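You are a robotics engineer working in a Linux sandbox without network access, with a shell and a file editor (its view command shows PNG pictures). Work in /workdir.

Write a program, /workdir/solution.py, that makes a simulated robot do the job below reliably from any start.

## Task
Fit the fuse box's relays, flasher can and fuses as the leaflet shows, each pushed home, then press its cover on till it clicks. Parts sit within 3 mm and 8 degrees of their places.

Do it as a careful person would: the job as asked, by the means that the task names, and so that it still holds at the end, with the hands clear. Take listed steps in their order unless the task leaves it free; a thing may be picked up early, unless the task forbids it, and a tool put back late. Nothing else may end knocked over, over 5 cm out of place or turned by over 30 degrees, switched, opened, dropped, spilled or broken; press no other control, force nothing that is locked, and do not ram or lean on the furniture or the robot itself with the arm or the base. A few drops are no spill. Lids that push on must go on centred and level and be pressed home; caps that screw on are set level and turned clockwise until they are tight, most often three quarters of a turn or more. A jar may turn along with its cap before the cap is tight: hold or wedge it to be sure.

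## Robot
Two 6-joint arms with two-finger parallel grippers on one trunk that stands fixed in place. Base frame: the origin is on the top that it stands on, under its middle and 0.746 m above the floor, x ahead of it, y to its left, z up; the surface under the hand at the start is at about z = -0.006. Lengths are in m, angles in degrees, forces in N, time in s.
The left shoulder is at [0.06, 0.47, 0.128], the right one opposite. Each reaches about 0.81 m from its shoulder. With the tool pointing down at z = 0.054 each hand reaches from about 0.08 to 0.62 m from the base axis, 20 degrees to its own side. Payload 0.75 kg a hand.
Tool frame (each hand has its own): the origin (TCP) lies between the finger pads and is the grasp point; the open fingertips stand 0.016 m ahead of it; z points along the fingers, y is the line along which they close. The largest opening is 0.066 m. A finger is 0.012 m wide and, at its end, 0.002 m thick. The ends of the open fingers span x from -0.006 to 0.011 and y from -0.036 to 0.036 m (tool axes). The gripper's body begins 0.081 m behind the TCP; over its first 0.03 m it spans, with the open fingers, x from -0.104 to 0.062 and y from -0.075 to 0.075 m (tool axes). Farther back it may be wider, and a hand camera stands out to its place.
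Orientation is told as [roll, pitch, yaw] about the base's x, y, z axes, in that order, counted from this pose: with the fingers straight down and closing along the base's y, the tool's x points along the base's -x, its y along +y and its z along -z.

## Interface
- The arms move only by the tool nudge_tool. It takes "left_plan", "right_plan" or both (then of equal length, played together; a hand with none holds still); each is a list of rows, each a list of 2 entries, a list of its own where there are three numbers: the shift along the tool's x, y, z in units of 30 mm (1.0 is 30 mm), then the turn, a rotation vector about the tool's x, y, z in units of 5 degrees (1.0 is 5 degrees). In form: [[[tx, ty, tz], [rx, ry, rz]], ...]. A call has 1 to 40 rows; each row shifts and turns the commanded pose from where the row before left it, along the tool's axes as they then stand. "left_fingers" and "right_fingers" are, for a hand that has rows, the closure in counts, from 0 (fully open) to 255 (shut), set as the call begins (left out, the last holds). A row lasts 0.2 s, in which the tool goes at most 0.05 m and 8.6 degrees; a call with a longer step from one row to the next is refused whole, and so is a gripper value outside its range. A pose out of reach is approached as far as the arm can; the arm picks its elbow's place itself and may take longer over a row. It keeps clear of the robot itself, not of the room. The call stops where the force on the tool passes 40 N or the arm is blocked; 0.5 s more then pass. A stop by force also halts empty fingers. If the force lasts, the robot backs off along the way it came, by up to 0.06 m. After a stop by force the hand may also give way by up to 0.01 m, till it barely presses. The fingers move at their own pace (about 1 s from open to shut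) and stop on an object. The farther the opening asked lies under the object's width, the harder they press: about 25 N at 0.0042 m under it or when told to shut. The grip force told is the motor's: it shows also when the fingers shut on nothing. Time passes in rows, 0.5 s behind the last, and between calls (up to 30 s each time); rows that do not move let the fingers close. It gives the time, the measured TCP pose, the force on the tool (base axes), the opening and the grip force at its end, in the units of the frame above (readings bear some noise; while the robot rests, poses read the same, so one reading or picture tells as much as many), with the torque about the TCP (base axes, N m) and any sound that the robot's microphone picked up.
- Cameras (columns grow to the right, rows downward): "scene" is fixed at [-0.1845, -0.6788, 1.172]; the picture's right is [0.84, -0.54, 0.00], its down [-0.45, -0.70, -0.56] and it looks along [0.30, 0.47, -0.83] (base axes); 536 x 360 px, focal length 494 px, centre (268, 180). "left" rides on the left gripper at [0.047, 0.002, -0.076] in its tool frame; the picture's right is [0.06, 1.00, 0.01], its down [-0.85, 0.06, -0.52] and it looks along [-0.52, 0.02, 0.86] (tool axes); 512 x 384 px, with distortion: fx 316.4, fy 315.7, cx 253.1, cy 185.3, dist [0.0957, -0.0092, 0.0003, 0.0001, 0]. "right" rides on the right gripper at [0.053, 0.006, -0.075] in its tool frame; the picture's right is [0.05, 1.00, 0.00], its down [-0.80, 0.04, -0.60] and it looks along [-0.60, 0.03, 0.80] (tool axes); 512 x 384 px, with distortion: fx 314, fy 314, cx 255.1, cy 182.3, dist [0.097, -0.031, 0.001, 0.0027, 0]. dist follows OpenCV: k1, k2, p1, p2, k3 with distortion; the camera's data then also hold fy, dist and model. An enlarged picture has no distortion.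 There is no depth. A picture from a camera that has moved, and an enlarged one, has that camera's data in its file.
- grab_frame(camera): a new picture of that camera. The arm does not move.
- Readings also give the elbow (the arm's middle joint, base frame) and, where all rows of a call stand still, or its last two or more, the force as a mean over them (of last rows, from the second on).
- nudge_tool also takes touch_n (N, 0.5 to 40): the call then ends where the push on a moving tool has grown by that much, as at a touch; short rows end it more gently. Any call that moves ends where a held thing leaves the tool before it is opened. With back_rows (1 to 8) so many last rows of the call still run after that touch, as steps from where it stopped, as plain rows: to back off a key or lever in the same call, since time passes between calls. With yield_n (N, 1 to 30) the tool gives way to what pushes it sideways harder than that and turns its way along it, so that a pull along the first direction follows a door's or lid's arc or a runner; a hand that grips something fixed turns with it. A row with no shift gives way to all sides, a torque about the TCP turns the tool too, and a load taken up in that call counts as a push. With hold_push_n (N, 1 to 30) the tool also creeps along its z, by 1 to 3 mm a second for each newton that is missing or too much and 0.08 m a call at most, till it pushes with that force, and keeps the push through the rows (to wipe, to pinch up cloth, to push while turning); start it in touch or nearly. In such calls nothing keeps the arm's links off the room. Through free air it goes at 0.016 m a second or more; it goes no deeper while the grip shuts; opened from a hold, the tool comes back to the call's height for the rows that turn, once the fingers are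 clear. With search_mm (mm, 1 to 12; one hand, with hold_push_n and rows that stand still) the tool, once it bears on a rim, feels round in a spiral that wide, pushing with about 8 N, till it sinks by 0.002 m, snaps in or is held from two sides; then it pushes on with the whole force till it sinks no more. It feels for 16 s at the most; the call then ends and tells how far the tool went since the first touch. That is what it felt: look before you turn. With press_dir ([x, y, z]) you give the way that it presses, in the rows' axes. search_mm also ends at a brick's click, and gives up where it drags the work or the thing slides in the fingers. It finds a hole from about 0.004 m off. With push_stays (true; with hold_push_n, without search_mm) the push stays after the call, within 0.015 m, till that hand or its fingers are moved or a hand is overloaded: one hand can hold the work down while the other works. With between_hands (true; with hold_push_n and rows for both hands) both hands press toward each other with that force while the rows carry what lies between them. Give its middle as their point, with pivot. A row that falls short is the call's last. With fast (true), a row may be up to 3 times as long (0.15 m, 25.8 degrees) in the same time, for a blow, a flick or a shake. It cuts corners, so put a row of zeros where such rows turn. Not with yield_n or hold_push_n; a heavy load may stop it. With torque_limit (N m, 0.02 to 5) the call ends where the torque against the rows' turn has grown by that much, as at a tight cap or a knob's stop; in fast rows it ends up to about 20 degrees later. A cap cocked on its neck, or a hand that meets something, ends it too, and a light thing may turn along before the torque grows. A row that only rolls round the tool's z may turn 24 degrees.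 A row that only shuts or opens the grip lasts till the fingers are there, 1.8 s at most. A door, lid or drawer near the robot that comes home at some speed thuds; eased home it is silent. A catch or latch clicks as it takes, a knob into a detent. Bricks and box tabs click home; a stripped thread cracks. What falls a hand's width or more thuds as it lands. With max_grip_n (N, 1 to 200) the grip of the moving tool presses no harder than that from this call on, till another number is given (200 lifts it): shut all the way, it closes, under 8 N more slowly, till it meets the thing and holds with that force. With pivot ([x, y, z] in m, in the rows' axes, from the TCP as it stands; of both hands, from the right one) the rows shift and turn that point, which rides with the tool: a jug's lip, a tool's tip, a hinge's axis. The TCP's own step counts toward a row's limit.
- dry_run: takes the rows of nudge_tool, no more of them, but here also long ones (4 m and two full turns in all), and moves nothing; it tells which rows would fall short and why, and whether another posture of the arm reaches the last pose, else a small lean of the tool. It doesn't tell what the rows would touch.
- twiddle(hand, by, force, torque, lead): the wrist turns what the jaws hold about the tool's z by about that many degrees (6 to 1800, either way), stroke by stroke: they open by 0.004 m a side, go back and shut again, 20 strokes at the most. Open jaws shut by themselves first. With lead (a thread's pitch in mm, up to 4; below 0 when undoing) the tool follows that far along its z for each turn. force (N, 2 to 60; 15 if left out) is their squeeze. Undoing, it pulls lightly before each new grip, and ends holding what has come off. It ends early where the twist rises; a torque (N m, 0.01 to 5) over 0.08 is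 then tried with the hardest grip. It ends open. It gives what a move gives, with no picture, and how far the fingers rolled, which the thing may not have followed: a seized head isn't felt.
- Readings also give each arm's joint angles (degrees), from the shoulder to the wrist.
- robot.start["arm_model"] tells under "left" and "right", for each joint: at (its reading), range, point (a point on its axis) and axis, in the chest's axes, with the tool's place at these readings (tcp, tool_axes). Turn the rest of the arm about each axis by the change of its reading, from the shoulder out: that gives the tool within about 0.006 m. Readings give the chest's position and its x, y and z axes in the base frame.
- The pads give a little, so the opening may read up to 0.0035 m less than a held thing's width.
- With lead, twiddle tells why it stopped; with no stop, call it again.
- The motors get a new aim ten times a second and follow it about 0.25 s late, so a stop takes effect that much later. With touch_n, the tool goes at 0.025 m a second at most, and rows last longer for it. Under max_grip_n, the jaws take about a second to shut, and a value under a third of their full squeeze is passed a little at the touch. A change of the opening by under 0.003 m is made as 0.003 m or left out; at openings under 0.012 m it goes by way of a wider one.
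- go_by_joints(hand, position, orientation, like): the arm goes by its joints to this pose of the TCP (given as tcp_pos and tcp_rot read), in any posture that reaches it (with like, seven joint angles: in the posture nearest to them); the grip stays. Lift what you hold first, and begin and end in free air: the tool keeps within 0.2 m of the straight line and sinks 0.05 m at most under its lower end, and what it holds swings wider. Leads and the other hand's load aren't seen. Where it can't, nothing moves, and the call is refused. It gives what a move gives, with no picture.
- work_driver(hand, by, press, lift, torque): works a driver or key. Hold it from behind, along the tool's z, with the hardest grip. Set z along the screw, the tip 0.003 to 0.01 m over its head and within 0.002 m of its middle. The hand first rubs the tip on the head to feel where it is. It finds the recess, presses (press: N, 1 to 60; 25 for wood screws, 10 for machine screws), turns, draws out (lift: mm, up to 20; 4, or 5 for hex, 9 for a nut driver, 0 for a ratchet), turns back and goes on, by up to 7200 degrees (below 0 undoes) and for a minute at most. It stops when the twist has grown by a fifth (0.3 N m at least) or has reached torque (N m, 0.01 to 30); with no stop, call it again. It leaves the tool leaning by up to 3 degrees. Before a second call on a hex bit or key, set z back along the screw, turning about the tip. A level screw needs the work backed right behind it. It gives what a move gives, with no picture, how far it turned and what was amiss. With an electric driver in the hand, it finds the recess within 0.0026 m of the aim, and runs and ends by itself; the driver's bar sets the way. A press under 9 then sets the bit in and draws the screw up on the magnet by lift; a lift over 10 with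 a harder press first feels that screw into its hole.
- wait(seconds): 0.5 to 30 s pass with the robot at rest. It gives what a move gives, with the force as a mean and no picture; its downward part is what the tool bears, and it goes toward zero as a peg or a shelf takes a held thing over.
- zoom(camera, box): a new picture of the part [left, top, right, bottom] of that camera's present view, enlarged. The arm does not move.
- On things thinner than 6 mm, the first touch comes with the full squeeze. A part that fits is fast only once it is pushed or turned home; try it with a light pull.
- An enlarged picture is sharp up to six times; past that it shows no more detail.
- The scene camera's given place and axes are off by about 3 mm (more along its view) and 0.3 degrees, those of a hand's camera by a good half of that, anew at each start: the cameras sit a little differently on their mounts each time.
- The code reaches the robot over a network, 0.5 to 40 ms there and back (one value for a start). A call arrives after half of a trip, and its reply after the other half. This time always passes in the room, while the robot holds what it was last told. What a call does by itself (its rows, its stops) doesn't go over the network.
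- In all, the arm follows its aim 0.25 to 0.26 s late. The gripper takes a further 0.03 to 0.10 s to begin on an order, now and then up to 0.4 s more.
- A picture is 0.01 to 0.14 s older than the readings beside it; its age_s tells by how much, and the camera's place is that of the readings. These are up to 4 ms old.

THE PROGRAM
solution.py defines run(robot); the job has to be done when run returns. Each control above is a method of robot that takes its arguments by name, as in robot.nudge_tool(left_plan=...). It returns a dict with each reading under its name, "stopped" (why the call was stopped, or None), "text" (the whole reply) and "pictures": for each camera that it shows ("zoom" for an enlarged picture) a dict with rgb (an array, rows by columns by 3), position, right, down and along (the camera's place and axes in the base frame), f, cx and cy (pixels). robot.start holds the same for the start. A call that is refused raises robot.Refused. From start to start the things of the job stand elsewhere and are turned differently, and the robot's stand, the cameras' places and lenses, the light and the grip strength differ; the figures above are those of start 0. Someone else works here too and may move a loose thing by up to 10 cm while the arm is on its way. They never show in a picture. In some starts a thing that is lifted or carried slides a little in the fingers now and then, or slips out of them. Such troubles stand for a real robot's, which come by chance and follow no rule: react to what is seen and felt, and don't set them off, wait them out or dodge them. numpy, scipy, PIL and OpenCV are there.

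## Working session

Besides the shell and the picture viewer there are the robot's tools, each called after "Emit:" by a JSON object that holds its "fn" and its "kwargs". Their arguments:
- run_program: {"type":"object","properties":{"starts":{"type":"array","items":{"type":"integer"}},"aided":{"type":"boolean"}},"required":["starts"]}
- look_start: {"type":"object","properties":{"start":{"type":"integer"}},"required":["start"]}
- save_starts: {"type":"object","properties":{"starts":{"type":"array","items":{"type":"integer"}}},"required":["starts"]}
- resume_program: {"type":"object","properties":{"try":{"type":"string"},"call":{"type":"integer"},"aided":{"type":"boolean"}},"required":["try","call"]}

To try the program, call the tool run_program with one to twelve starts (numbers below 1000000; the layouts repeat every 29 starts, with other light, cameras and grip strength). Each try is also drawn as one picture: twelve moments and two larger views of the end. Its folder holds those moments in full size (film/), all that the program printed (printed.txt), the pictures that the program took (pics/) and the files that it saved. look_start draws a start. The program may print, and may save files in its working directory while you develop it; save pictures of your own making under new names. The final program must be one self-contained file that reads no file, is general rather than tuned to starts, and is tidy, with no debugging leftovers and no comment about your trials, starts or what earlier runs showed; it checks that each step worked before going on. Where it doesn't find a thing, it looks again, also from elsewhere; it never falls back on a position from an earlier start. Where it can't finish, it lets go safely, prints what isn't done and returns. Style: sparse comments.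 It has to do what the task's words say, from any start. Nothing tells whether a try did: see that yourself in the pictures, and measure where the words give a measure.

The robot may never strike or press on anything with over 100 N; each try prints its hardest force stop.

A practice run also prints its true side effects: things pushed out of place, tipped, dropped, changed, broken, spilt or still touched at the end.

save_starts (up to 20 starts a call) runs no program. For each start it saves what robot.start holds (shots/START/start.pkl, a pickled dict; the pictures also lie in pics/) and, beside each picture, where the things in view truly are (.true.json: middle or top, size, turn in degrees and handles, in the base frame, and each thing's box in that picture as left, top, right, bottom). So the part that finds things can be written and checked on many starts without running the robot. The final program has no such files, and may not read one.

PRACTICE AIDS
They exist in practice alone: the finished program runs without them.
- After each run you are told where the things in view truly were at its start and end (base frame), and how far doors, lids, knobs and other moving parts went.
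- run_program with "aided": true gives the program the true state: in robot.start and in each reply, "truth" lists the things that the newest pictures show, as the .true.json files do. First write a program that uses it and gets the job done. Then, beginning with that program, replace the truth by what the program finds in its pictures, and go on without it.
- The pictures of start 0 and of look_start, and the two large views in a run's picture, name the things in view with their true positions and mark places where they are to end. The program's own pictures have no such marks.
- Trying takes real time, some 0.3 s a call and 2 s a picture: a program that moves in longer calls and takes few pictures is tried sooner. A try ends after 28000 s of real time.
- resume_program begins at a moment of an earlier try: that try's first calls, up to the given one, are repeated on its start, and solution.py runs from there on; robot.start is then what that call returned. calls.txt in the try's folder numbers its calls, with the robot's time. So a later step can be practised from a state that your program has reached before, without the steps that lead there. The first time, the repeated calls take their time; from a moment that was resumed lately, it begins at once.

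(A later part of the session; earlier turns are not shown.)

```bash
cd /workdir && cat src/a_geom.py src/b_shape.py src/c_view.py
```

```text
"""Fits relays, flasher can and fuses into the fuse box as its leaflet shows, then presses the cover on."""
import contextlib
import copy
import functools
import itertools

import cv2
import numpy as np
from scipy.optimize import linear_sum_assignment
from scipy.spatial import ConvexHull
from scipy.spatial.transform import Rotation

MM = 0.001
X, Y, Z = np.eye(3)


# ---------------------------------------------------------------- poses

def rot(degrees):
    return cv2.Rodrigues(np.radians(np.asarray(degrees, float)))[0]


def about(axis, degrees):
    """Rotations about one axis, for an array of angles."""
    K, angle = np.cross(np.eye(3), axis), np.radians(degrees)[..., None, None]
    return np.eye(3) + np.sin(angle) * K + (1 - np.cos(angle)) * (K @ K)


def rotvec(R):
    return np.degrees(Rotation.from_matrix(R[:3, :3]).as_rotvec())


def pose(R=None, p=None):
    T = np.eye(4)
    if R is not None:
        T[:3, :3] = R[:3, :3]
    if p is not None:
        T[:3, 3] = p
    return T


def shift(p):
    return pose(p=p)


def turn(degrees, centre=(0, 0, 0)):
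    R = rot(degrees)
    return pose(R, centre - R @ centre)


def inv(T):
    return pose(T[:3, :3].T, -T[:3, :3].T @ T[:3, 3])


def apply(T, points):
    return np.asarray(points, float) @ T[:3, :3].T + T[:3, 3]


def norm(v):
    return np.linalg.norm(v, axis=-1)


def unit(v):
    v = np.asarray(v, float)
    return v / np.maximum(norm(v), 1e-12)[..., None]


def swing(a, b):
    """The least rotation that takes direction a to direction b."""
    axis = np.cross(a, b)
    return rot(unit(axis) * np.degrees(np.arctan2(norm(axis), np.dot(a, b))))


def heading(v):
    return np.degrees(np.arctan2(v[1], v[0]))


def wrap(angle, period=360):
    return (angle + period / 2) % period - period / 2


def apart(A, B):
    """Distance (m) and angle (degrees) between two poses."""
    return norm(A[:3, 3] - B[:3, 3]), norm(rotvec(A[:3, :3].T @ B[:3, :3]))


def deviation(A, B, point=(0, 0, 0)):
    """Shift (m) of a point that rides with the pose, and turn (radians), from pose B to pose A."""
    return np.r_[apply(A, point) - apply(B, point), np.radians(rotvec(A[:3, :3] @ B[:3, :3].T))]


def distance_from(frame, half, points):
    """Distance of points from a block; negative inside it."""
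    outside = np.abs(apply(inv(frame), points)) - half
    return norm(outside.clip(0)) + outside.max(-1).clip(None, 0)


def bounds(T, corners):
    """The block (frame, half sizes) round some corners that are given in the frame T."""
    low, high = corners.min(0), corners.max(0)
    return T @ shift((low + high) / 2), (high - low) / 2


def blend(A, B, t):
    return pose(A[:3, :3] @ rot(t * rotvec(A[:3, :3].T @ B[:3, :3])), (1 - t) * A[:3, 3] + t * B[:3, 3])


# ---------------------------------------------------------------- shapes

class Shape:
    """Points on the edges of convex solids; sizes are given in mm and scaled."""

    def __init__(self, scale, spacing):
        self.unit, self.spacing = scale * MM, spacing
        self.rows, self.solids, self.corners = [], [], []

    def edge(self, a, b, face1, face2, radius=0.0, mode="any", dark=(0, 0, 0), tag=0, spacing=None):
        """mode: 'any' is seen with either face, 'outline' with one, 'both' with both."""
        a, b = np.array(a, float), np.array(b, float)
        n = max(1, int(round(norm(b - a) / (spacing or self.spacing))))
        kind = ("any", "outline", "both").index(mode)
        for t in (np.arange(n) + 0.5) / n:
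            self.rows.append(np.r_[(a + t * (b - a)) * self.unit, unit(b - a), unit(face1), unit(face2), dark,
                                   radius * self.unit, kind, len(self.solids), tag])

    def solid(self, corners):
        corners = np.array(corners, float) * self.unit
        self.solids.append(np.unique(ConvexHull(corners).equations.round(7), axis=0))
        self.corners.append(corners)

    def block(self, low, high, radius=0.0, skip=(), **marks):
        ends = np.array([np.add(low, radius), np.subtract(high, radius)], float)
        for along in range(3):
            u, v = (along + 1) % 3, (along + 2) % 3
            for i in (0, 1):
                for j in (0, 1):
                    if (u, i) in skip or (v, j) in skip:
                        continue
                    a, b = ends[0].copy(), ends[1].copy()
                    a[u] = b[u] = ends[i, u]
                    a[v] = b[v] = ends[j, v]
                    self.edge(a, b, np.eye(3)[u] * (2 * i - 1), np.eye(3)[v] * (2 * j - 1), radius, **marks)
        self.solid([(x, y, z) for x in (low[0], high[0]) for y in (low[1], high[1]) for z in (low[2], high[2])])

    def drum(self, r, low, high, radius=0.0, sides=40):
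        ring = [rot(Z * 360 * k / sides) @ X for k in range(sides + 2)]
        for a, b, c in zip(ring, ring[1:], ring[2:]):
            for z, face, bend in ((low, -Z, 0.0), (high - radius, Z, radius)):
                self.edge(a * (r - bend) + Z * z, b * (r - bend) + Z * z, a + b, face, bend)
            self.edge(b * r + Z * low, b * r + Z * (high - radius), a + b, b + c, mode="outline")
        self.solid([a * r + Z * z for a in ring[:sides:2] for z in (low, high)])

    def include(self, part, place):
        """Adds a part that stands at a place: its body, and a selection of its upper edges."""
        rows = np.array(part.rows)[part.point[:, 2] > 0.7 * part.hull[:, 2].max()][::round(self.spacing / part.spacing + 0.1)]
        rows[:, :3] += place
        rows[:, -2] += len(self.solids)
        self.rows += list(rows)
        for planes, corners in zip(part.solids, part.corners):
            if corners[:, 2].max() > 0:
                self.solids.append(np.c_[planes[:, :3], planes[:, 3] - planes[:, :3] @ place])
                self.corners.append(corners + place)

    def done(self, centre=None):
        rows = np.array(self.rows)
        self.point, self.tangent, self.face1, self.face2, self.dark = np.split(rows[:, :15], 5, axis=1)
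        self.radius, self.mode, self.owner, self.tag = rows[:, 15:].T
        self.hull = np.vstack(self.corners or [self.point])
        self.centre = (self.hull.min(0) + self.hull.max(0)) / 2 if centre is None else centre
        return self

    def hides(self, points, eye, owner=None):
        hidden = np.zeros(len(points), bool)
        for k, planes in enumerate(self.solids):
            start = points @ planes[:, :3].T + planes[:, 3] + 0.12 * MM
            rate = (eye - points) @ planes[:, :3].T
            t = -start / np.where(np.abs(rate) < 1e-12, 1e-12, rate)
            enter = np.where(rate <= -1e-12, t, 0).max(1).clip(0)
            hit = enter < np.where(rate > -1e-12, t, 1).min(1).clip(None, 1)
            hidden |= hit if owner is None else hit & (owner != k)
        return hidden

    def seen_from(self, eye):
        """Indices and places of the edge points that an eye at this place sees."""
        sight = unit(eye - self.point)
        one, two = (sight * self.face1).sum(1) > 0, (sight * self.face2).sum(1) > 0
        index = np.flatnonzero(np.choose(self.mode.astype(int), [one | two, one ^ two, one & two]))
        out = unit(self.face1[index] + self.face2[index])
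        side = unit(np.cross(self.tangent[index], sight[index]))
        side *= np.sign((side * out).sum(1))[:, None]
        points = self.point[index] + self.radius[index, None] * np.where((one ^ two)[index, None], side, out)
        clear = ~self.hides(points, eye, self.owner[index])
        return index[clear], points[clear]


BLADE = 11.0
HEIGHT = {"fuse": 22.0, "relay": 25.0, "can": 30.0, "cover": 62.0}
SEATS = [(40.0 * (k - 2), 24.5) for k in range(5)] + [(21.0 * (k - 4), -24.0) for k in range(9)]
COVER = len(SEATS)
BOX_HEIGHT, LEDGE, FOAM = 30.0, 10.0, 20.0
BODY, BLADES, LABEL, GLASS = range(4)


@functools.lru_cache
def part_shape(kind, scale):
    shape = Shape(scale, 1.6)
    if kind == "cover":
        shape.block((-35, -7, 46), (35, 7, 62), 2, mode="outline")
        shape.block((-106.5, -50.5, 0), (106.5, 50.5, 46), 0.3, tag=GLASS, spacing=10, skip=[(2, 0)])
        return shape.done(Z * 54 * shape.unit)
    if kind == "fuse":
        shape.block((-3.4, -14, 0), (3.4, 14, 19.6), 0.6, skip=[(2, 1)])
        shape.block((-4.5, -14.6, 18.9), (4.5, 14.6, 22), 0.6)
        blades = [(0, y, 4.1) for y in (-8.25, 8.25)]
    else:
        blades = [(x, y, 3.2) for x in (-8, 8) for y in (-6, 6)]
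    if kind == "relay":
        for s in (-1, 1):
            shape.edge((7.5 * s, -5.1, 25.1), (7.5 * s, 5.1, 25.1), Z, Z, tag=LABEL)
            shape.edge((-7.5, 5.1 * s, 25.1), (7.5, 5.1 * s, 25.1), Z, Z, tag=LABEL)
        shape.block((-14, -14, 0), (14, 14, 25), 1.0)
    if kind == "can":
        shape.drum(14.8, 0, 3)
        shape.drum(14, 3, 30, 1.9)
    for x, y, w in blades:
        shape.block((x - 1, y - w, 1.5 - BLADE), (x + 1, y + w, 0), tag=BLADES, skip=[(2, 0)])
        for s in (-1, 1):
            shape.edge((x + 0.3 * s, y - w + 0.8, -BLADE), (x + 0.3 * s, y + w - 0.8, -BLADE),
                       -Z, X * s - 0.45 * Z, mode="outline", tag=BLADES)
    return shape.done()


@functools.lru_cache
def box_shape(scale, fitted, spacing):
    """The fuse box about the middle of its deck; fitted gives the kind of part in each seat, or None."""
    shape = Shape(scale, spacing)
    for seat, (x, y) in enumerate(SEATS):
        length = 9.9 if seat < 5 else 13.0
        for dx in () if fitted[seat] else (-8, 8) if seat < 5 else (0,):
            middle = np.array([x + dx, y, 0])
            for out, along in ((X * 1.15, Y * length), (-X * 1.15, Y * length),
                               (Y * length, X * 1.15), (-Y * length, X * 1.15)):
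                bevel, low, high = Z - unit(out), middle + out - Z * 1.15, middle + out + unit(out) * 1.2
                shape.edge(low - along, low + along, bevel, bevel, dark=-unit(out))
                shape.edge(high - along, high + along, Z, bevel, mode="outline", dark=-unit(out))
    shape.block((-102, -46.3, -10), (102, 46.3, 0))
    shape.block((-107.1, -51.2, -30.2), (107.1, 51.2, -10), 2.5, spacing=2 * spacing)
    for place, kind in zip(SEATS, fitted):
        if kind:
            shape.include(part_shape(kind, scale), np.r_[place, 0] * shape.unit)
    return shape.done()


def finger_corners(gap, sign, sections=3):
    cuts = ((16.2, -2.3, 7.65, -0.07, 1.43), (-25, -18.1, 15.7, 4.3, 20), (-66, -34, 24, 8, 39))[:sections]
    return np.array([[(x, sign * (0.51 * gap / MM + y), z) for x, y in ((a, inner), (b, inner), (b, outer), (a, outer))]
                     for z, a, b, inner, outer in cuts])


def finger_shape(gap):
    shape = Shape(1, 2)
    for sign in (-1, 1):
        tip, root = finger_corners(gap, sign, 2)
        faces = [sign * np.cross(root[k] - tip[k], tip[k - 3] - tip[k]) for k in range(4)]
        for k in range(4):
            shape.edge(tip[k], root[k], faces[k - 1], faces[k], mode="outline")
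            shape.edge(tip[k], tip[k - 3], Z, faces[k], mode="outline", spacing=0.8)
        shape.solid(np.r_[tip, root])
    return shape.done()


# ---------------------------------------------------------------- pictures

def sample(image, uv):
    uv = np.asarray(uv, np.float32)
    flat = uv.reshape(uv.shape[0], -1, 2)
    out = cv2.remap(image, flat, None, cv2.INTER_LINEAR, borderMode=cv2.BORDER_REPLICATE)
    return out.reshape(uv.shape[:-1] + image.shape[2:])


class View:
    """An undistorted picture, the pose of its camera and a mask of what the robot hides in it."""

    def __init__(self, picture, camera):
        self.rgb = np.ascontiguousarray(picture["rgb"])
        self.f = picture["f"]
        self.centre = np.array([picture["cx"], picture["cy"]]) - 0.5
        self.size = np.array(self.rgb.shape[1::-1])
        self.camera = camera
        self.hidden = np.zeros(self.rgb.shape[:2], np.uint8)
        self.tone = np.log(cv2.GaussianBlur(self.rgb.astype(np.float32), (0, 0), 0.9) + 25)
        self.channels = {}

    def within(self, frame):
        other = copy.copy(self)
        other.camera = inv(frame) @ self.camera
        return other

    def without(self, corners, margin):
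        other = copy.copy(self)
        other.hidden, other.channels = self.hidden.copy(), {}
        other.hide(corners, margin)
        return other

    def facing(self, plane, half, pixels):
        """The picture as if taken square on to a plane, of a patch about the plane's origin."""
        camera = pose(plane[:3, :3] @ np.diag([1.0, -1, -1]), self.camera[:3, 3])
        origin = apply(inv(camera), plane[:3, 3])
        size = (2 * np.array(half) * pixels).astype(int)
        grid = np.stack(np.meshgrid(*(np.arange(n) + 0.5 - n / 2 for n in size), [0]), -1)[:, :, 0]
        uv = self.project(apply(camera, origin + grid / pixels))
        cx, cy = size / 2 - origin[:2] * pixels
        other = View(dict(rgb=sample(self.rgb, uv), f=origin[2] * pixels, cx=cx, cy=cy), camera)
        other.hidden = (~self.shows(uv)).astype(np.uint8)
        return other

    def project(self, points):
        local = apply(inv(self.camera), points)
        return self.centre + self.f * local[..., :2] / np.maximum(local[..., 2:], 1e-3)

    def rays(self, uv):
        flat = (np.asarray(uv, float) - self.centre) / self.f
        return unit(np.concatenate([flat, np.ones_like(flat[..., :1])], -1) @ self.camera[:3, :3].T)

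    def on_level(self, uv, z):
        rays, eye = self.rays(uv), self.camera[:3, 3]
        return eye + rays * (z - eye[2]) / np.minimum(rays[..., 2:], -1e-3)

    def pixels(self, point):
        """Pixels per metre at this point."""
        return self.f / max(apply(inv(self.camera), point)[2], 0.02)

    def shows(self, uv, margin=3):
        inside = np.all((uv >= margin) & (uv <= self.size - 1 - margin), axis=-1)
        at = np.clip(np.round(uv), 0, self.size - 1).astype(int)
        return inside & (self.hidden[at[..., 1], at[..., 0]] == 0)

    def hide(self, corners, margin=0.0):
        corners = corners[apply(inv(self.camera), corners)[:, 2] > 0.01]
        if len(corners) >= 3:
            hull = cv2.convexHull(np.clip(self.project(corners), -2e4, 2e4).astype(np.int32))
            cv2.fillConvexPoly(self.hidden, hull, 1)
            cv2.polylines(self.hidden, [hull], True, 1, 1 + int(2 * margin * min(map(self.pixels, corners))))

    def outline(self, shape, T):
        """The shape's visible edge points: index, place, pixel, normal in the picture, and its dark side."""
        index, local = shape.seen_from(apply(inv(T), self.camera[:3, 3]))
        points = apply(T, local)
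        uv = self.project(points)
        along = unit(self.project(points + shape.tangent[index] @ T[:3, :3].T * 1e-4) - uv)
        normal = along[:, ::-1] * [-1, 1]
        dark = ((self.project(points + shape.dark[index] @ T[:3, :3].T * 1e-4) - uv) * normal).sum(1)
        return index, points, uv, normal, np.sign(dark.round(6))

    def edge_channels(self, step):
        """Edge strength for each of 12 directions, on a grid of step pixels."""
        if step not in self.channels:
            tone = cv2.GaussianBlur(self.tone, (0, 0), max(0.5, 0.3 * step))
            gx, gy = (cv2.Sobel(tone, cv2.CV_32F, *d, scale=0.125) for d in ((1, 0), (0, 1)))
            xx, xy, yy = (gx * gx).sum(2), (gx * gy).sum(2), (gy * gy).sum(2)
            angle, power = 0.5 * np.arctan2(2 * xy, xx - yy), np.hypot(2 * xy, xx - yy)
            floor = max(12 * float(np.median(power)), (0.09 / max(3.0, step)) ** 2)
            strength = power / (power + floor + 0.5 * cv2.GaussianBlur(power, (0, 0), 1.5 * step))
            layers = []
            for k in range(12):
                layer = (strength * np.cos(angle - np.pi * k / 12) ** 16).astype(np.float32)
                layer[self.hidden > 0] = 0.15
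                layers.append(cv2.dilate(layer, np.ones((step | 1, step | 1), np.uint8))[::step, ::step])
            self.channels[step] = np.array(layers)
        return self.channels[step]

    def edges_along(self, uv, normal, dark, reach):
        """The strongest edges across each point: their offsets in pixels and weights."""
        offsets = np.arange(-reach - 2, reach + 3)
        line = uv[:, None] + normal[:, None] * offsets[:, None]
        along = (normal[:, ::-1] * [1, -1])[:, None]
        profile = sum(sample(self.tone, line + along * k) for k in (-3, -1.5, 0, 1.5, 3)) / 5
        slope = (profile[:, 2:] - profile[:, :-2]) / 2
        size = np.where(dark[:, None] * slope.sum(2) > 0, 0, norm(slope))
        left, mid, right = size[:, :-2], size[:, 1:-1], size[:, 2:]
        peak = (mid > left) & (mid >= right) & self.shows(line[:, 2:-2], 1)
        place = offsets[2:-2] + 0.5 * (right - left) / np.maximum(2 * mid - left - right, 1e-9)
        power = np.where(peak, mid, 0) ** 2
        floor = max(3.5 * float(np.median(norm(slope))), 0.012) ** 2
        rival = np.where(dark == 0, 0.06, 1.0)[:, None] * power.max(1, keepdims=True)
        weight = power / (power + min(floor, 0.03 ** 2) + np.maximum(rival - power, 0))
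        best = np.argsort(-weight, axis=1)[:, :5]
        weight = np.take_along_axis(weight, best, 1)
        return np.where(weight > 0, np.take_along_axis(place, best, 1), 0), weight ** 2


class Fit:
    """A shape's pose as found in a picture, and how many of its edges were there."""

    def __init__(self, T, support=(), tags=(), information=0):
        self.T, self.support, self.tags, self.information = T, np.array(support), np.array(tags), information
        self.score = float(self.support.sum() / (len(self.support) + 4))

    def share(self, tags):
        chosen = np.isin(self.tags, tags)
        return float(self.support[chosen].sum() / (chosen.sum() + 1))


def belief(metres, degrees, axes=np.eye(3)):
    """The information matrix of a pose that is known this well along and about these axes."""
    A = np.kron(np.eye(2), axes[:3, :3])
    return A @ np.diag(np.r_[np.ones(3) * metres, np.ones(3) * np.radians(degrees)] ** -2.0) @ A.T


def refine(view, shape, T, prior, reach, anchor=None, rounds=5):
    """Moves a pose until the shape's edges lie on the picture's; the anchor pose pulls with the prior's weight."""
    anchor = T if anchor is None else anchor
    fine = float(np.clip(0.13 * MM * view.pixels(apply(T, shape.centre)), 0.8, 1.6))
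    wide = max(reach * view.pixels(apply(T, shape.centre)) / 2, 1.5 * fine)
    sigmas = np.geomspace(wide, fine, rounds * 3).reshape(rounds, 3)
    for stage in list(sigmas) + [[fine] * 3]:
        index, points, uv, normal, dark = view.outline(shape, T)
        seen = view.shows(uv)
        if seen.sum() < 12:
            return Fit(T)
        index, points, uv, normal, dark = index[seen], points[seen], uv[seen], normal[seen], dark[seen]
        offsets, weights = view.edges_along(uv, normal, dark, int(2.5 * stage[0]) + 2)
        middle = apply(T, shape.centre)
        local = apply(inv(view.camera), points)
        push = np.c_[normal, -(normal * local[:, :2]).sum(1) / local[:, 2]] * view.f / local[:, 2:]
        push = push @ view.camera[:3, :3].T
        J = np.c_[push, np.cross(points - middle, push)]
        away = deviation(T, anchor, shape.centre)
        step = np.zeros(6)
        for sigma in np.repeat(stage, 2):
            likely = weights * np.exp(-0.5 * ((offsets - (J @ step)[:, None]) / sigma) ** 2)
            total = likely.sum(1)
            target = (likely * offsets).sum(1) / (total + 1e-12)
            trust = total / (total + 0.15) / (2 * sigma) ** 2
            information = (J.T * trust) @ J
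            step = np.linalg.solve(information + prior, J.T @ (trust * target) - prior @ away)
        T = shift(step[:3]) @ turn(np.degrees(step[3:]), middle) @ T
    support = (np.sqrt(weights) * np.exp(-0.5 * ((offsets - (J @ step)[:, None]) / (1.3 * fine)) ** 2)).max(1)
    return Fit(T, support, shape.tag[index], information)


def slide(view, shape, poses, reach, grain, keep=4):
    """Slides each pose's outline over the picture; gives the best (score, moved pose, pose)."""
    pixels = view.pixels(apply(poses[0], shape.centre))
    step = int(np.clip(round(grain * pixels), 1, 10))
    n = int(np.clip(reach * pixels / step, 1, 110))
    layers = np.pad(view.edge_channels(step), ((0, 0), (2 * n, 2 * n), (2 * n, 2 * n)), constant_values=0.15)
    grid = np.arange(-n, n + 1)
    far = 0.03 * (grid[:, None] ** 2 + grid ** 2) / n ** 2
    found = []
    for T in poses:
        _, _, uv, normal, _ = view.outline(shape, T)
        cells = np.round(uv / step).astype(int) + n
        bins = np.round(np.arctan2(normal[:, 1], normal[:, 0]) * 12 / np.pi).astype(int) % 12
        near = np.all((cells >= 0) & (cells + 2 * n < layers.shape[:0:-1]), axis=1)
        total = np.zeros((2 * n + 1, 2 * n + 1), np.float32)
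        for (u, v), k in zip(cells[near], bins[near]):
            total += layers[k, v:v + 2 * n + 1, u:u + 2 * n + 1]
        total = total / (near.sum() + 4) - far
        middle = apply(T, shape.centre)
        for _ in range(min(keep, 1 + 8 // len(poses))):
            v, u = np.unravel_index(total.argmax(), total.shape)
            moved = view.camera[:3, :2] @ [u - n, v - n] * step / view.pixels(middle)
            found.append((float(total[v, u]), shift(moved) @ T, T))
            total[max(v - 3, 0):v + 4, max(u - 3, 0):u + 4] = -1
    return sorted(found, key=lambda item: -item[0])[:keep]


def track(view, shape, T, prior, reach, turns=((0, 0, 0),)):
    """The best fit of a shape near a pose."""
    guesses = slide(view, shape, [turn(degrees, apply(T, shape.centre)) @ T for degrees in turns], reach, 0.0007, 3)
    fits = [refine(view, shape, guess, prior, 0.0015, anchor=T) for guess in [T] + [guess for _, guess, _ in guesses]]
    return max(fits, key=lambda fit: fit.score - 5 * norm(deviation(fit.T, T, shape.centre)[:3]))
```

```bash
cd /workdir && cat src/d_arm.py src/e_room.py
```

```text
# ---------------------------------------------------------------- arms

SHOULDER = {"left": np.array([0.06, 0.47, 0.128]), "right": np.array([0.06, -0.47, 0.128])}
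UPPER_ARM, FOREARM, HAND = np.array([0.05955, 0, 0.3]), 0.3, 0.1997
FLANGE, DOWN = rot(Y * 90), np.diag([-1.0, 1, -1])
JOINT_LOW, JOINT_HIGH = np.array([(-165, -95, 26, -165, 14, -171), (165, 66, 165, 165, 122, 171)])
SLACK = np.array([0.15, 0.76, 0.38, 0.12, 0.15, 0.12])  # degrees by which each joint trails its aim
JITTER = np.array([0.05, 0.1, 0.2, 0.2, 0.2, 0.25])  # degrees by which it misses by chance
GIVE = np.array([0.3, 0.145, 0.15, 0.6, 0.6, 2.0])  # degrees per N m
TIP = np.array([2.7, 0, 16.2]) * MM
WIDE = 0.066
TOUCH = 7.0  # N of upward force that mean a touch, not friction
HAND_BALLS = np.array([(0, 0, -35, 30), (0, -35, -55, 26), (0, 35, -55, 26), (0, -58, -93, 22), (0, 58, -93, 22),
                       (0, -28, -95, 28), (0, 28, -95, 28), (0, 0, -130, 42), (0, 0, -190, 38), (46, 0, -88, 21),
                       (-84, 0, -114, 29), (-50, 0, -128, 26)]) * MM
BALL_RADII = np.r_[HAND_BALLS[:, 3], [0.036] * 5, [0.04] * 5, 0.092, 0.075]


class Trouble(Exception):
    """A step didn't work."""


def chain(side, q):
    """Elbow, wrist and tool axes at these joint angles."""
    upper = about(Z, q[..., 0]) @ about(Y, q[..., 1])
    fore = upper @ about(Y, q[..., 2] - 90)
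    elbow = SHOULDER[side] + upper @ UPPER_ARM
    axes = fore @ about(X, q[..., 3]) @ about(Y, q[..., 4]) @ about(X, q[..., 5]) @ FLANGE
    return elbow, elbow + fore[..., 0] * FOREARM, axes


def forward(side, q):
    _, wrist, axes = chain(side, q)
    return pose(axes, wrist + axes[:, 2] * HAND)


def backward(side, T):
    """Joint angles for a tool pose; out of reach, the elbow comes out straight."""
    wrist = T[:3, 3] - T[:3, 2] * HAND - SHOULDER[side]
    span, upper, kink = norm(wrist), norm(UPPER_ARM), heading(UPPER_ARM[::-2])
    lift, bend = np.degrees(np.arccos(np.clip([(upper ** 2 + span ** 2 - FOREARM ** 2) / (2 * upper * span),
                                               (span ** 2 - upper ** 2 - FOREARM ** 2) / (2 * upper * FOREARM)], -1, 1)))
    q = [heading(wrist), heading([wrist[2], norm(wrist[:2])]) - lift - kink, bend + kink]
    rest = (rot(Z * q[0]) @ rot(Y * (q[1] + q[2] - 90))).T @ T[:3, :3] @ FLANGE.T
    return np.r_[q, heading([-rest[2, 0], rest[1, 0]]), heading([rest[0, 0], norm(rest[1:, 0])]),
                 heading([rest[0, 2], rest[0, 1]])]


def levers(side, q, point):
    """How a point of the tool shifts (m) and turns (radians) per radian of each joint."""
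    here = forward(side, q)
    return np.array([deviation(forward(side, q + d), here, point) for d in np.eye(6) * 0.01]).T / np.radians(0.01)


def sag(side, q):
    """Degrees by which the arm's weight turns each joint."""
    elbow, wrist, axes = chain(side, q + np.r_[np.zeros((1, 6)), np.eye(6) * 0.1])
    energy = 9.81 * (0.9 * elbow + 1.16 * wrist + 0.75 * axes @ [-0.008, 0, 0.09])[:, 2]
    return GIVE * (energy[0] - energy[1:]) / np.radians(0.1)


def within_range(q):
    return bool(np.all((q > JOINT_LOW) & (q < JOINT_HIGH)))


def camera_pose(picture):
    axes = Rotation.from_matrix(np.c_[picture["right"], picture["down"], picture["along"]])
    return pose(axes.as_matrix(), picture["position"])


class Arm:
    """q and aim are the joint angles as read and as commanded; q + offsets are the true ones."""

    def __init__(self, robot, side):
        self.robot, self.side = robot, side
        self.offsets = np.zeros(6)
        self.read(robot.start)
        self.aim, self.bias = self.q - sag(side, self.q), np.zeros(6)
        self.lens = robot.start["pictures"][side]
        self.mount = self.bracket = inv(self.tool) @ camera_pose(self.lens)
        self.other = self.load = None
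        self.astray = self.snapped = False

    def read(self, reply):
        axes = Rotation.from_euler("xyz", reply[self.side + "_tcp_rot"], degrees=True).as_matrix() @ DOWN
        self.q = backward(self.side, pose(axes, reply[self.side + "_tcp_pos"]))
        self.gap = reply[self.side + "_finger_gap"]
        self.force = np.array(reply[self.side + "_force"])
        self.angles = reply[self.side + "_joint angles"]

    def call(self, control, **arguments):
        try:
            reply = getattr(self.robot, control)(**arguments)
        except self.robot.Refused as refusal:
            raise Trouble(f"the robot refused: {refusal}") from refusal
        self.snapped |= any(sound in str(reply.get("heard")) for sound in ("snap", "click"))
        return reply

    @property
    def tool(self):
        return forward(self.side, self.q + self.offsets)

    @property
    def bulk(self):
        """Points, in the tool frame, that span the fingertips and their load."""
        return self.load.bulk(self.load.held) if self.load else TIP[None]

    def joints(self, T):
        return backward(self.side, T) - self.offsets

    def balls(self, q):
        """Centres of spheres that cover the hand and the arm."""
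        elbow, wrist, axes = chain(self.side, q + self.offsets)
        hand = wrist[..., None, :] + (HAND_BALLS[:, :3] + Z * HAND) @ np.swapaxes(axes, -1, -2)
        shoulder = SHOULDER[self.side] + 0 * elbow
        links = [a + t * (b - a) for a, b in ((wrist, elbow), (elbow, shoulder)) for t in np.linspace(0.17, 0.95, 5)]
        return np.concatenate([hand, np.stack(links + [shoulder - Z * 0.02, shoulder - Z * 0.09], -2)], -2)

    def carried(self, q):
        _, wrist, axes = chain(self.side, q + self.offsets)
        return wrist[..., None, :] + (self.bulk + Z * HAND) @ np.swapaxes(axes, -1, -2)

    def play(self, aims, gap=None):
        """Commands these joint angles one after the other; gives the last reply."""
        rows, ends = [], []
        for last, aim in zip([self.aim, *aims], aims):
            for n in itertools.count(1):
                poses = [forward(self.side, q) for q in np.linspace(last, aim, n + 1)]
                steps = [inv(A) @ B for A, B in zip(poses, poses[1:])]
                if all(norm(step[:3, 3]) < 0.047 and norm(rotvec(step)) < 8.2 for step in steps):
                    break
            rows += [[(step[:3, 3] / 0.03).tolist(), (rotvec(step) / 5).tolist()] for step in steps]
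            ends += list(np.linspace(last, aim, n + 1)[1:])
        options = {} if gap is None else {self.side + "_fingers": int(np.clip(round(255 * (1 - gap / WIDE)), 0, 255))}
        for first in range(0, len(rows), 40):
            before = self.q  #dbg
            reply = self.call("nudge_tool", **{self.side + "_plan": rows[first:first + 40]}, **options)
            self.aim = ends[first:first + 40][-1]
            self.read(reply)
            self.other.read(reply)
            MOVES.append(dict(side=self.side, before=before, aims=aims, q=self.q, reply={k: v for k, v in reply.items() if k not in ("truth", "text")}, options=options, last=first + 40 >= len(rows), tag=TAG[0], n=CALLS[0]))  #dbg
            if reply["stopped"] or "out of reach" in reply["text"]:
                log("STOPPED", self.side, reply["stopped"] or [l for l in reply["text"].splitlines() if "out of reach" in l][0][-90:], self.force, self.q, self.aim)  #dbg
                self.aim = self.q if reply["stopped"] else self.q - sag(self.side, self.q)
                self.bias, self.astray = np.zeros(6), True
                raise Trouble((reply["stopped"] or f"the {self.side} arm fell short").split(";")[0])
        return reply

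    def regain(self):
        """A stop leaves the commanded pose in doubt; commanding a pose outright settles it."""
        if self.astray:
            aim = np.clip(self.q - sag(self.side, self.q), JOINT_LOW, JOINT_HIGH)
            T = forward(self.side, aim)
            angles = Rotation.from_matrix(T[:3, :3] @ DOWN).as_euler("xyz", degrees=True)
            with contextlib.suppress(Trouble):
                reply = self.call("go_by_joints", hand=self.side, position=T[:3, 3].tolist(),
                                  orientation=angles.tolist(), like=list(self.angles))
                self.read(reply)
                self.aim, self.bias, self.astray = self.q if reply["stopped"] else aim, np.zeros(6), bool(reply["stopped"])

    def fingers(self, gap):
        self.play([self.aim] * 2, gap)

    def steer(self, path, gap=None, free=True):
        """Takes the joints along a path, aiming each ahead by its sag and slack; in free air, learns from the miss."""
        steps = np.sign(np.diff([self.q, *path], axis=0).round(2))
        ways = itertools.accumulate(steps, lambda last, way: np.where(way, way, last))
        self.play([q - sag(self.side, q) + self.bias + way * SLACK for q, way in zip(path, ways)], gap)
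        if free and self.force[2] < TOUCH:
            miss = path[-1] - self.q
            self.bias += 0.75 * np.clip(miss, -1.5, 1.5) - 0.45 * np.clip(miss, -JITTER, JITTER)

    def glide(self, T, speed=0.08, gap=None, free=True):
        start = self.tool
        distance, angle = apart(start, T)
        n = int(max(1, np.ceil(distance / (0.2 * speed)), np.ceil(angle / 6)))
        shares = np.r_[np.arange(1, n), n - 0.3, n] / n
        self.steer([self.joints(blend(start, T, t)) for t in shares], gap, free)

    def lower(self, T, point, depth, tolerance):
        """Aims with the wrist, then lowers the shoulder alone, so that a point of the tool passes its place in T."""
        shoulder, wrist = np.eye(6)[1], np.arange(6) >= 3
        for attempt in range(4):
            J = levers(self.side, self.q + self.offsets, point)[[0, 1, 2, 5]]
            change = np.linalg.pinv(J * (shoulder + wrist)) @ deviation(T, self.tool, point)[[0, 1, 2, 5]]
            aimed = self.q + np.degrees(change) * wrist
            log("  trim", J @ (change * wrist) * [1000, 1000, 1000, 57.3], "height", -deviation(T, self.tool, point)[2] * 1000)  #dbg
            if attempt == 3 or norm(J @ (change * wrist) * [1, 1, 0, 0.05]) < tolerance:
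                break
            self.steer([aimed] * 2)
        drop = shoulder * np.degrees(change[1] - depth / J[2, 1])
        self.steer([aimed + drop * t for t in (0.05, 0.3, 0.55, 0.8, 1)], free=False)
        for _ in range(5):
            log("  lowered", dv(self.tool, T, point), self.force)  #dbg
            if deviation(T, self.tool, point)[2] > 0.7 * depth or self.force[2] > TOUCH:
                break
            self.play([self.aim - shoulder * GIVE * 4.5 * J[2, 1]] * 2)
        return deviation(T, self.tool, point)[2]

    def relax(self, gap=None):
        """Takes the strain off the joints where they stand."""
        self.steer([self.q] * 2, gap, free=False)

    def press(self, T, force, point):
        """Aims so that a point of the tool bears straight down with this force once the tool is at T."""
        q = self.joints(T)
        torque = levers(self.side, q + self.offsets, point)[2] * -force
        aim = q - sag(self.side, q) + self.bias + GIVE * torque + np.clip(torque, -1, 1) * SLACK
        return self.play(list(np.linspace(self.aim, aim, 4)[1:]))

    def look(self, points=None, pad=0.006):
        """An undistorted picture, enlarged to these points."""
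        size = np.array(self.lens["rgb"].shape[1::-1])
        low, high = np.zeros(2), size
        if points is not None:
            local = apply(inv(self.tool @ self.mount), np.atleast_2d(points))
            pixels = self.lens["f"] / np.maximum(local[:, 2:], 0.03)
            uv = local[:, :2] * pixels + [self.lens["cx"], self.lens["cy"]]
            low, high = np.clip((uv - pad * pixels).min(0), 0, size), np.clip((uv + pad * pixels).max(0), 0, size)
            half = size * np.clip(((high - low) / size).max(), 1 / 6, 1) / 2
            middle = np.clip((low + high) / 2, half, size - half)
            low, high = middle - half, middle + half
        picture = self.call("zoom", camera=self.side, box=np.r_[low, high].round().astype(int).tolist())["pictures"]["zoom"]
        self.q = backward(self.side, camera_pose(picture) @ inv(self.bracket))
        view = View(picture, self.tool @ self.mount)
        for arm in (self, self.other):
            for sign in (-1, 1):
                view.hide(apply(arm.tool, finger_corners(arm.gap, sign).reshape(-1, 3) * MM), 0.8 * MM)
        keep_view(self, view, picture)  #dbg
        return view


# ---------------------------------------------------------------- getting about

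MAST = np.array([(0, 0, 0.015, 0.05), (0, 0, 0.055, 0.041)]
                + [(-0.012 - 0.15 * t, 0, 0.095 + 0.47 * t, 0.023) for t in np.linspace(0, 1, 20)])
CLUTTER = 0.07  # height of the loose things on the table
MARGIN = 0.015


class Room:
    """What the arms have to keep clear of, and ways round it."""

    def __init__(self):
        self.table = 0.0
        self.back = 0.44  # until the leaflet is found, anything tall may stand behind this
        self.leaflet = None
        self.dice = np.random.default_rng(0)

    def clearance(self, arm, q, other=None, loaded=False):
        """Least distance of the arm, its fingertips aside, from the room, from itself and from the other arm."""
        balls, n = arm.balls(q), len(HAND_BALLS)
        points = np.concatenate([balls, arm.carried(q)], -2) if loaded else balls
        x, y, z = np.moveaxis(points, -1, 0)
        spheres = MAST if other is None else np.r_[MAST, np.c_[arm.other.balls(other), BALL_RADII]]
        gaps = (norm(points[..., None, :] - spheres[:, :3]) - spheres[:, 3]).min(-1)
        rear = np.maximum(0.87 * (self.back - x) + 0.5 * (z - self.table), z - self.table - 0.27)
        if self.leaflet is not None:
            gaps = np.minimum(gaps, distance_from(*self.leaflet, points))
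            rear = np.where(np.abs(y - self.leaflet[0][1, 3]) < 0.38, 1, rear)
        gaps = np.minimum(gaps, rear) - np.pad(BALL_RADII, (0, gaps.shape[-1] - len(BALL_RADII)))
        low = balls[..., 3:-2, 2] - BALL_RADII[3:-2] - self.table - CLUTTER / 2
        own = norm(balls[..., :n, None, :] - balls[..., None, -7:, :]) - BALL_RADII[:n, None] - BALL_RADII[-7:]
        return np.min([gaps.min(-1), low.min(-1), own.min((-1, -2))], axis=0)

    def headroom(self, arm, q):
        """Height of the fingertips and their load over the loose things."""
        return arm.carried(q)[..., 2].min(-1) - self.table - CLUTTER

    def travel(self, arm, goal, gap=None):
        """Moves by the joints, straight if that is clear and else by way of other postures."""
        def room(q):
            return np.minimum(self.clearance(arm, q, arm.other.q, True), self.headroom(arm, q) + MARGIN)

        def clear(a, b):
            path = np.linspace(a, b, 3 + int(np.abs(a - b).max() / 2.5))
            allowed = [room(end) - 0.003 + 0.0005 * np.abs(path - end).max(1) for end in (arm.q, goal)]
            return np.all(room(path) >= np.minimum(np.min(allowed, axis=0), MARGIN))

        if self.headroom(arm, arm.q) > -0.01:
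            arm.regain()
        if self.clearance(arm, goal, arm.other.q) < min(self.clearance(arm, goal), MARGIN) - 1e-6 and not arm.other.load:
            self.park(arm.other)
        for attempt in range(400):
            spread = min(attempt / 40, 1.5) * np.array([15, 12, 12, 10, 15, 40])
            lift = min(attempt, 8) * np.array([0, -1.5, 0, 0, 1.5, 0])
            vias = [arm.q + t * (goal - arm.q) + lift + spread * self.dice.normal(size=6)
                    for t in ((), (0.5,), (0.15, 0.85))[attempt and 2 - attempt % 2]]
            route = [arm.q, *np.clip(np.reshape(vias, (-1, 6)), JOINT_LOW, JOINT_HIGH), goal]
            if all(clear(a, b) for a, b in zip(route, route[1:])):
                ease = min(0.3, 2.0 / max(np.abs(goal - route[-2])[:3].max(), 1))
                if attempt > 4: log("travel attempts", attempt)  #dbg
                return arm.steer(route[1:-1] + [goal + ease * (route[-2] - goal), goal], gap)
            if attempt == 12 and not arm.other.load and not self.parked(arm.other):
                self.park(arm.other)
        raise Trouble(f"no clear way for the {arm.side} arm")

    def above(self, arm, T, bulk=None, least=0.05):
        """A pose over T that clears the loose things, leaning outward if the arm needs that to reach it."""
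        tip, bulk = apply(T, TIP), arm.bulk if bulk is None else bulk
        outward = unit(np.cross(tip - SHOULDER[arm.side], Z))
        for lean in (0, 5, 10, 15, 20, -5, -10, -20):
            P = turn(outward * lean, tip) @ T
            P = shift(Z * max(self.table + CLUTTER + 0.005 - apply(P, bulk)[:, 2].min(), least)) @ P
            if within_range(arm.joints(P)):
                return P

    def strain(self, arm, poses):
        """How awkward these tool poses are for an arm: 0 is easy, infinite is impossible."""
        q = np.array([arm.joints(T) for T in poses if T is not None])
        if len(q) < len(poses) or not within_range(q) or np.ptp(q, axis=0).max() > 60:
            return np.inf
        room = self.clearance(arm, q).min()
        edge = np.minimum(q - JOINT_LOW, JOINT_HIGH - q).min(0)
        return np.inf if room < 0.002 else 2 * max(1 - room / 0.025, 0) + np.clip(1 - edge / [5, 5, 20, 5, 8, 8], 0, 1).sum()

    def rest(self, arm):
        side = np.sign(SHOULDER[arm.side][1])
        return arm.joints(pose(rot(Z * -30 * side) @ DOWN, (0.26, 0.35 * side, 0.22)))

    def parked(self, arm):
        return np.abs(arm.q - self.rest(arm))[:5].max() < 8

    def park(self, arm):
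        if not self.parked(arm):
            goal = self.rest(arm)
            goal[5] = np.clip(arm.q[5], -100, 100)
            self.travel(arm, goal, None if arm.load else WIDE)

    def viewpoints(self, arm, target, distance, sights, spot=-0.2):
        """Clear postures in which the camera sees the target along one of these lines of sight."""
        ray = arm.mount[:3, :3] @ unit([0, spot, 1])
        found = []
        for sight, yaw in itertools.product(sights, range(0, 360, 20)):
            axes = swing(-Z, sight) @ rot(Z * yaw) @ DOWN @ swing(ray, Z)
            q = arm.joints(pose(axes, target - axes @ (arm.mount[:3, 3] + ray * distance)))
            if within_range(q) and abs(q[3]) < 80:
                found.append(q)
        found = np.reshape(found, (-1, 6))
        return found[(self.clearance(arm, found) > 2 * MARGIN) & (self.headroom(arm, found) > 0.01)]

    def visit(self, arm, target, distances, sights, spot=-0.2):
        """Goes to the nearest such posture; False where there is none."""
        for distance in distances:
            found = self.viewpoints(arm, target, distance, sights, spot)
            if len(found):
                self.travel(arm, found[norm((found - arm.q) * [1, 1, 1, 1, 1, 0.5]).argmin()], WIDE)
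                return True
        return False


def sight_lines(tilts, headings=range(0, 360, 45)):
    return [rot(Z * h) @ rot(-Y * tilt) @ -Z for tilt in tilts for h in (headings if tilt else [0])]
```

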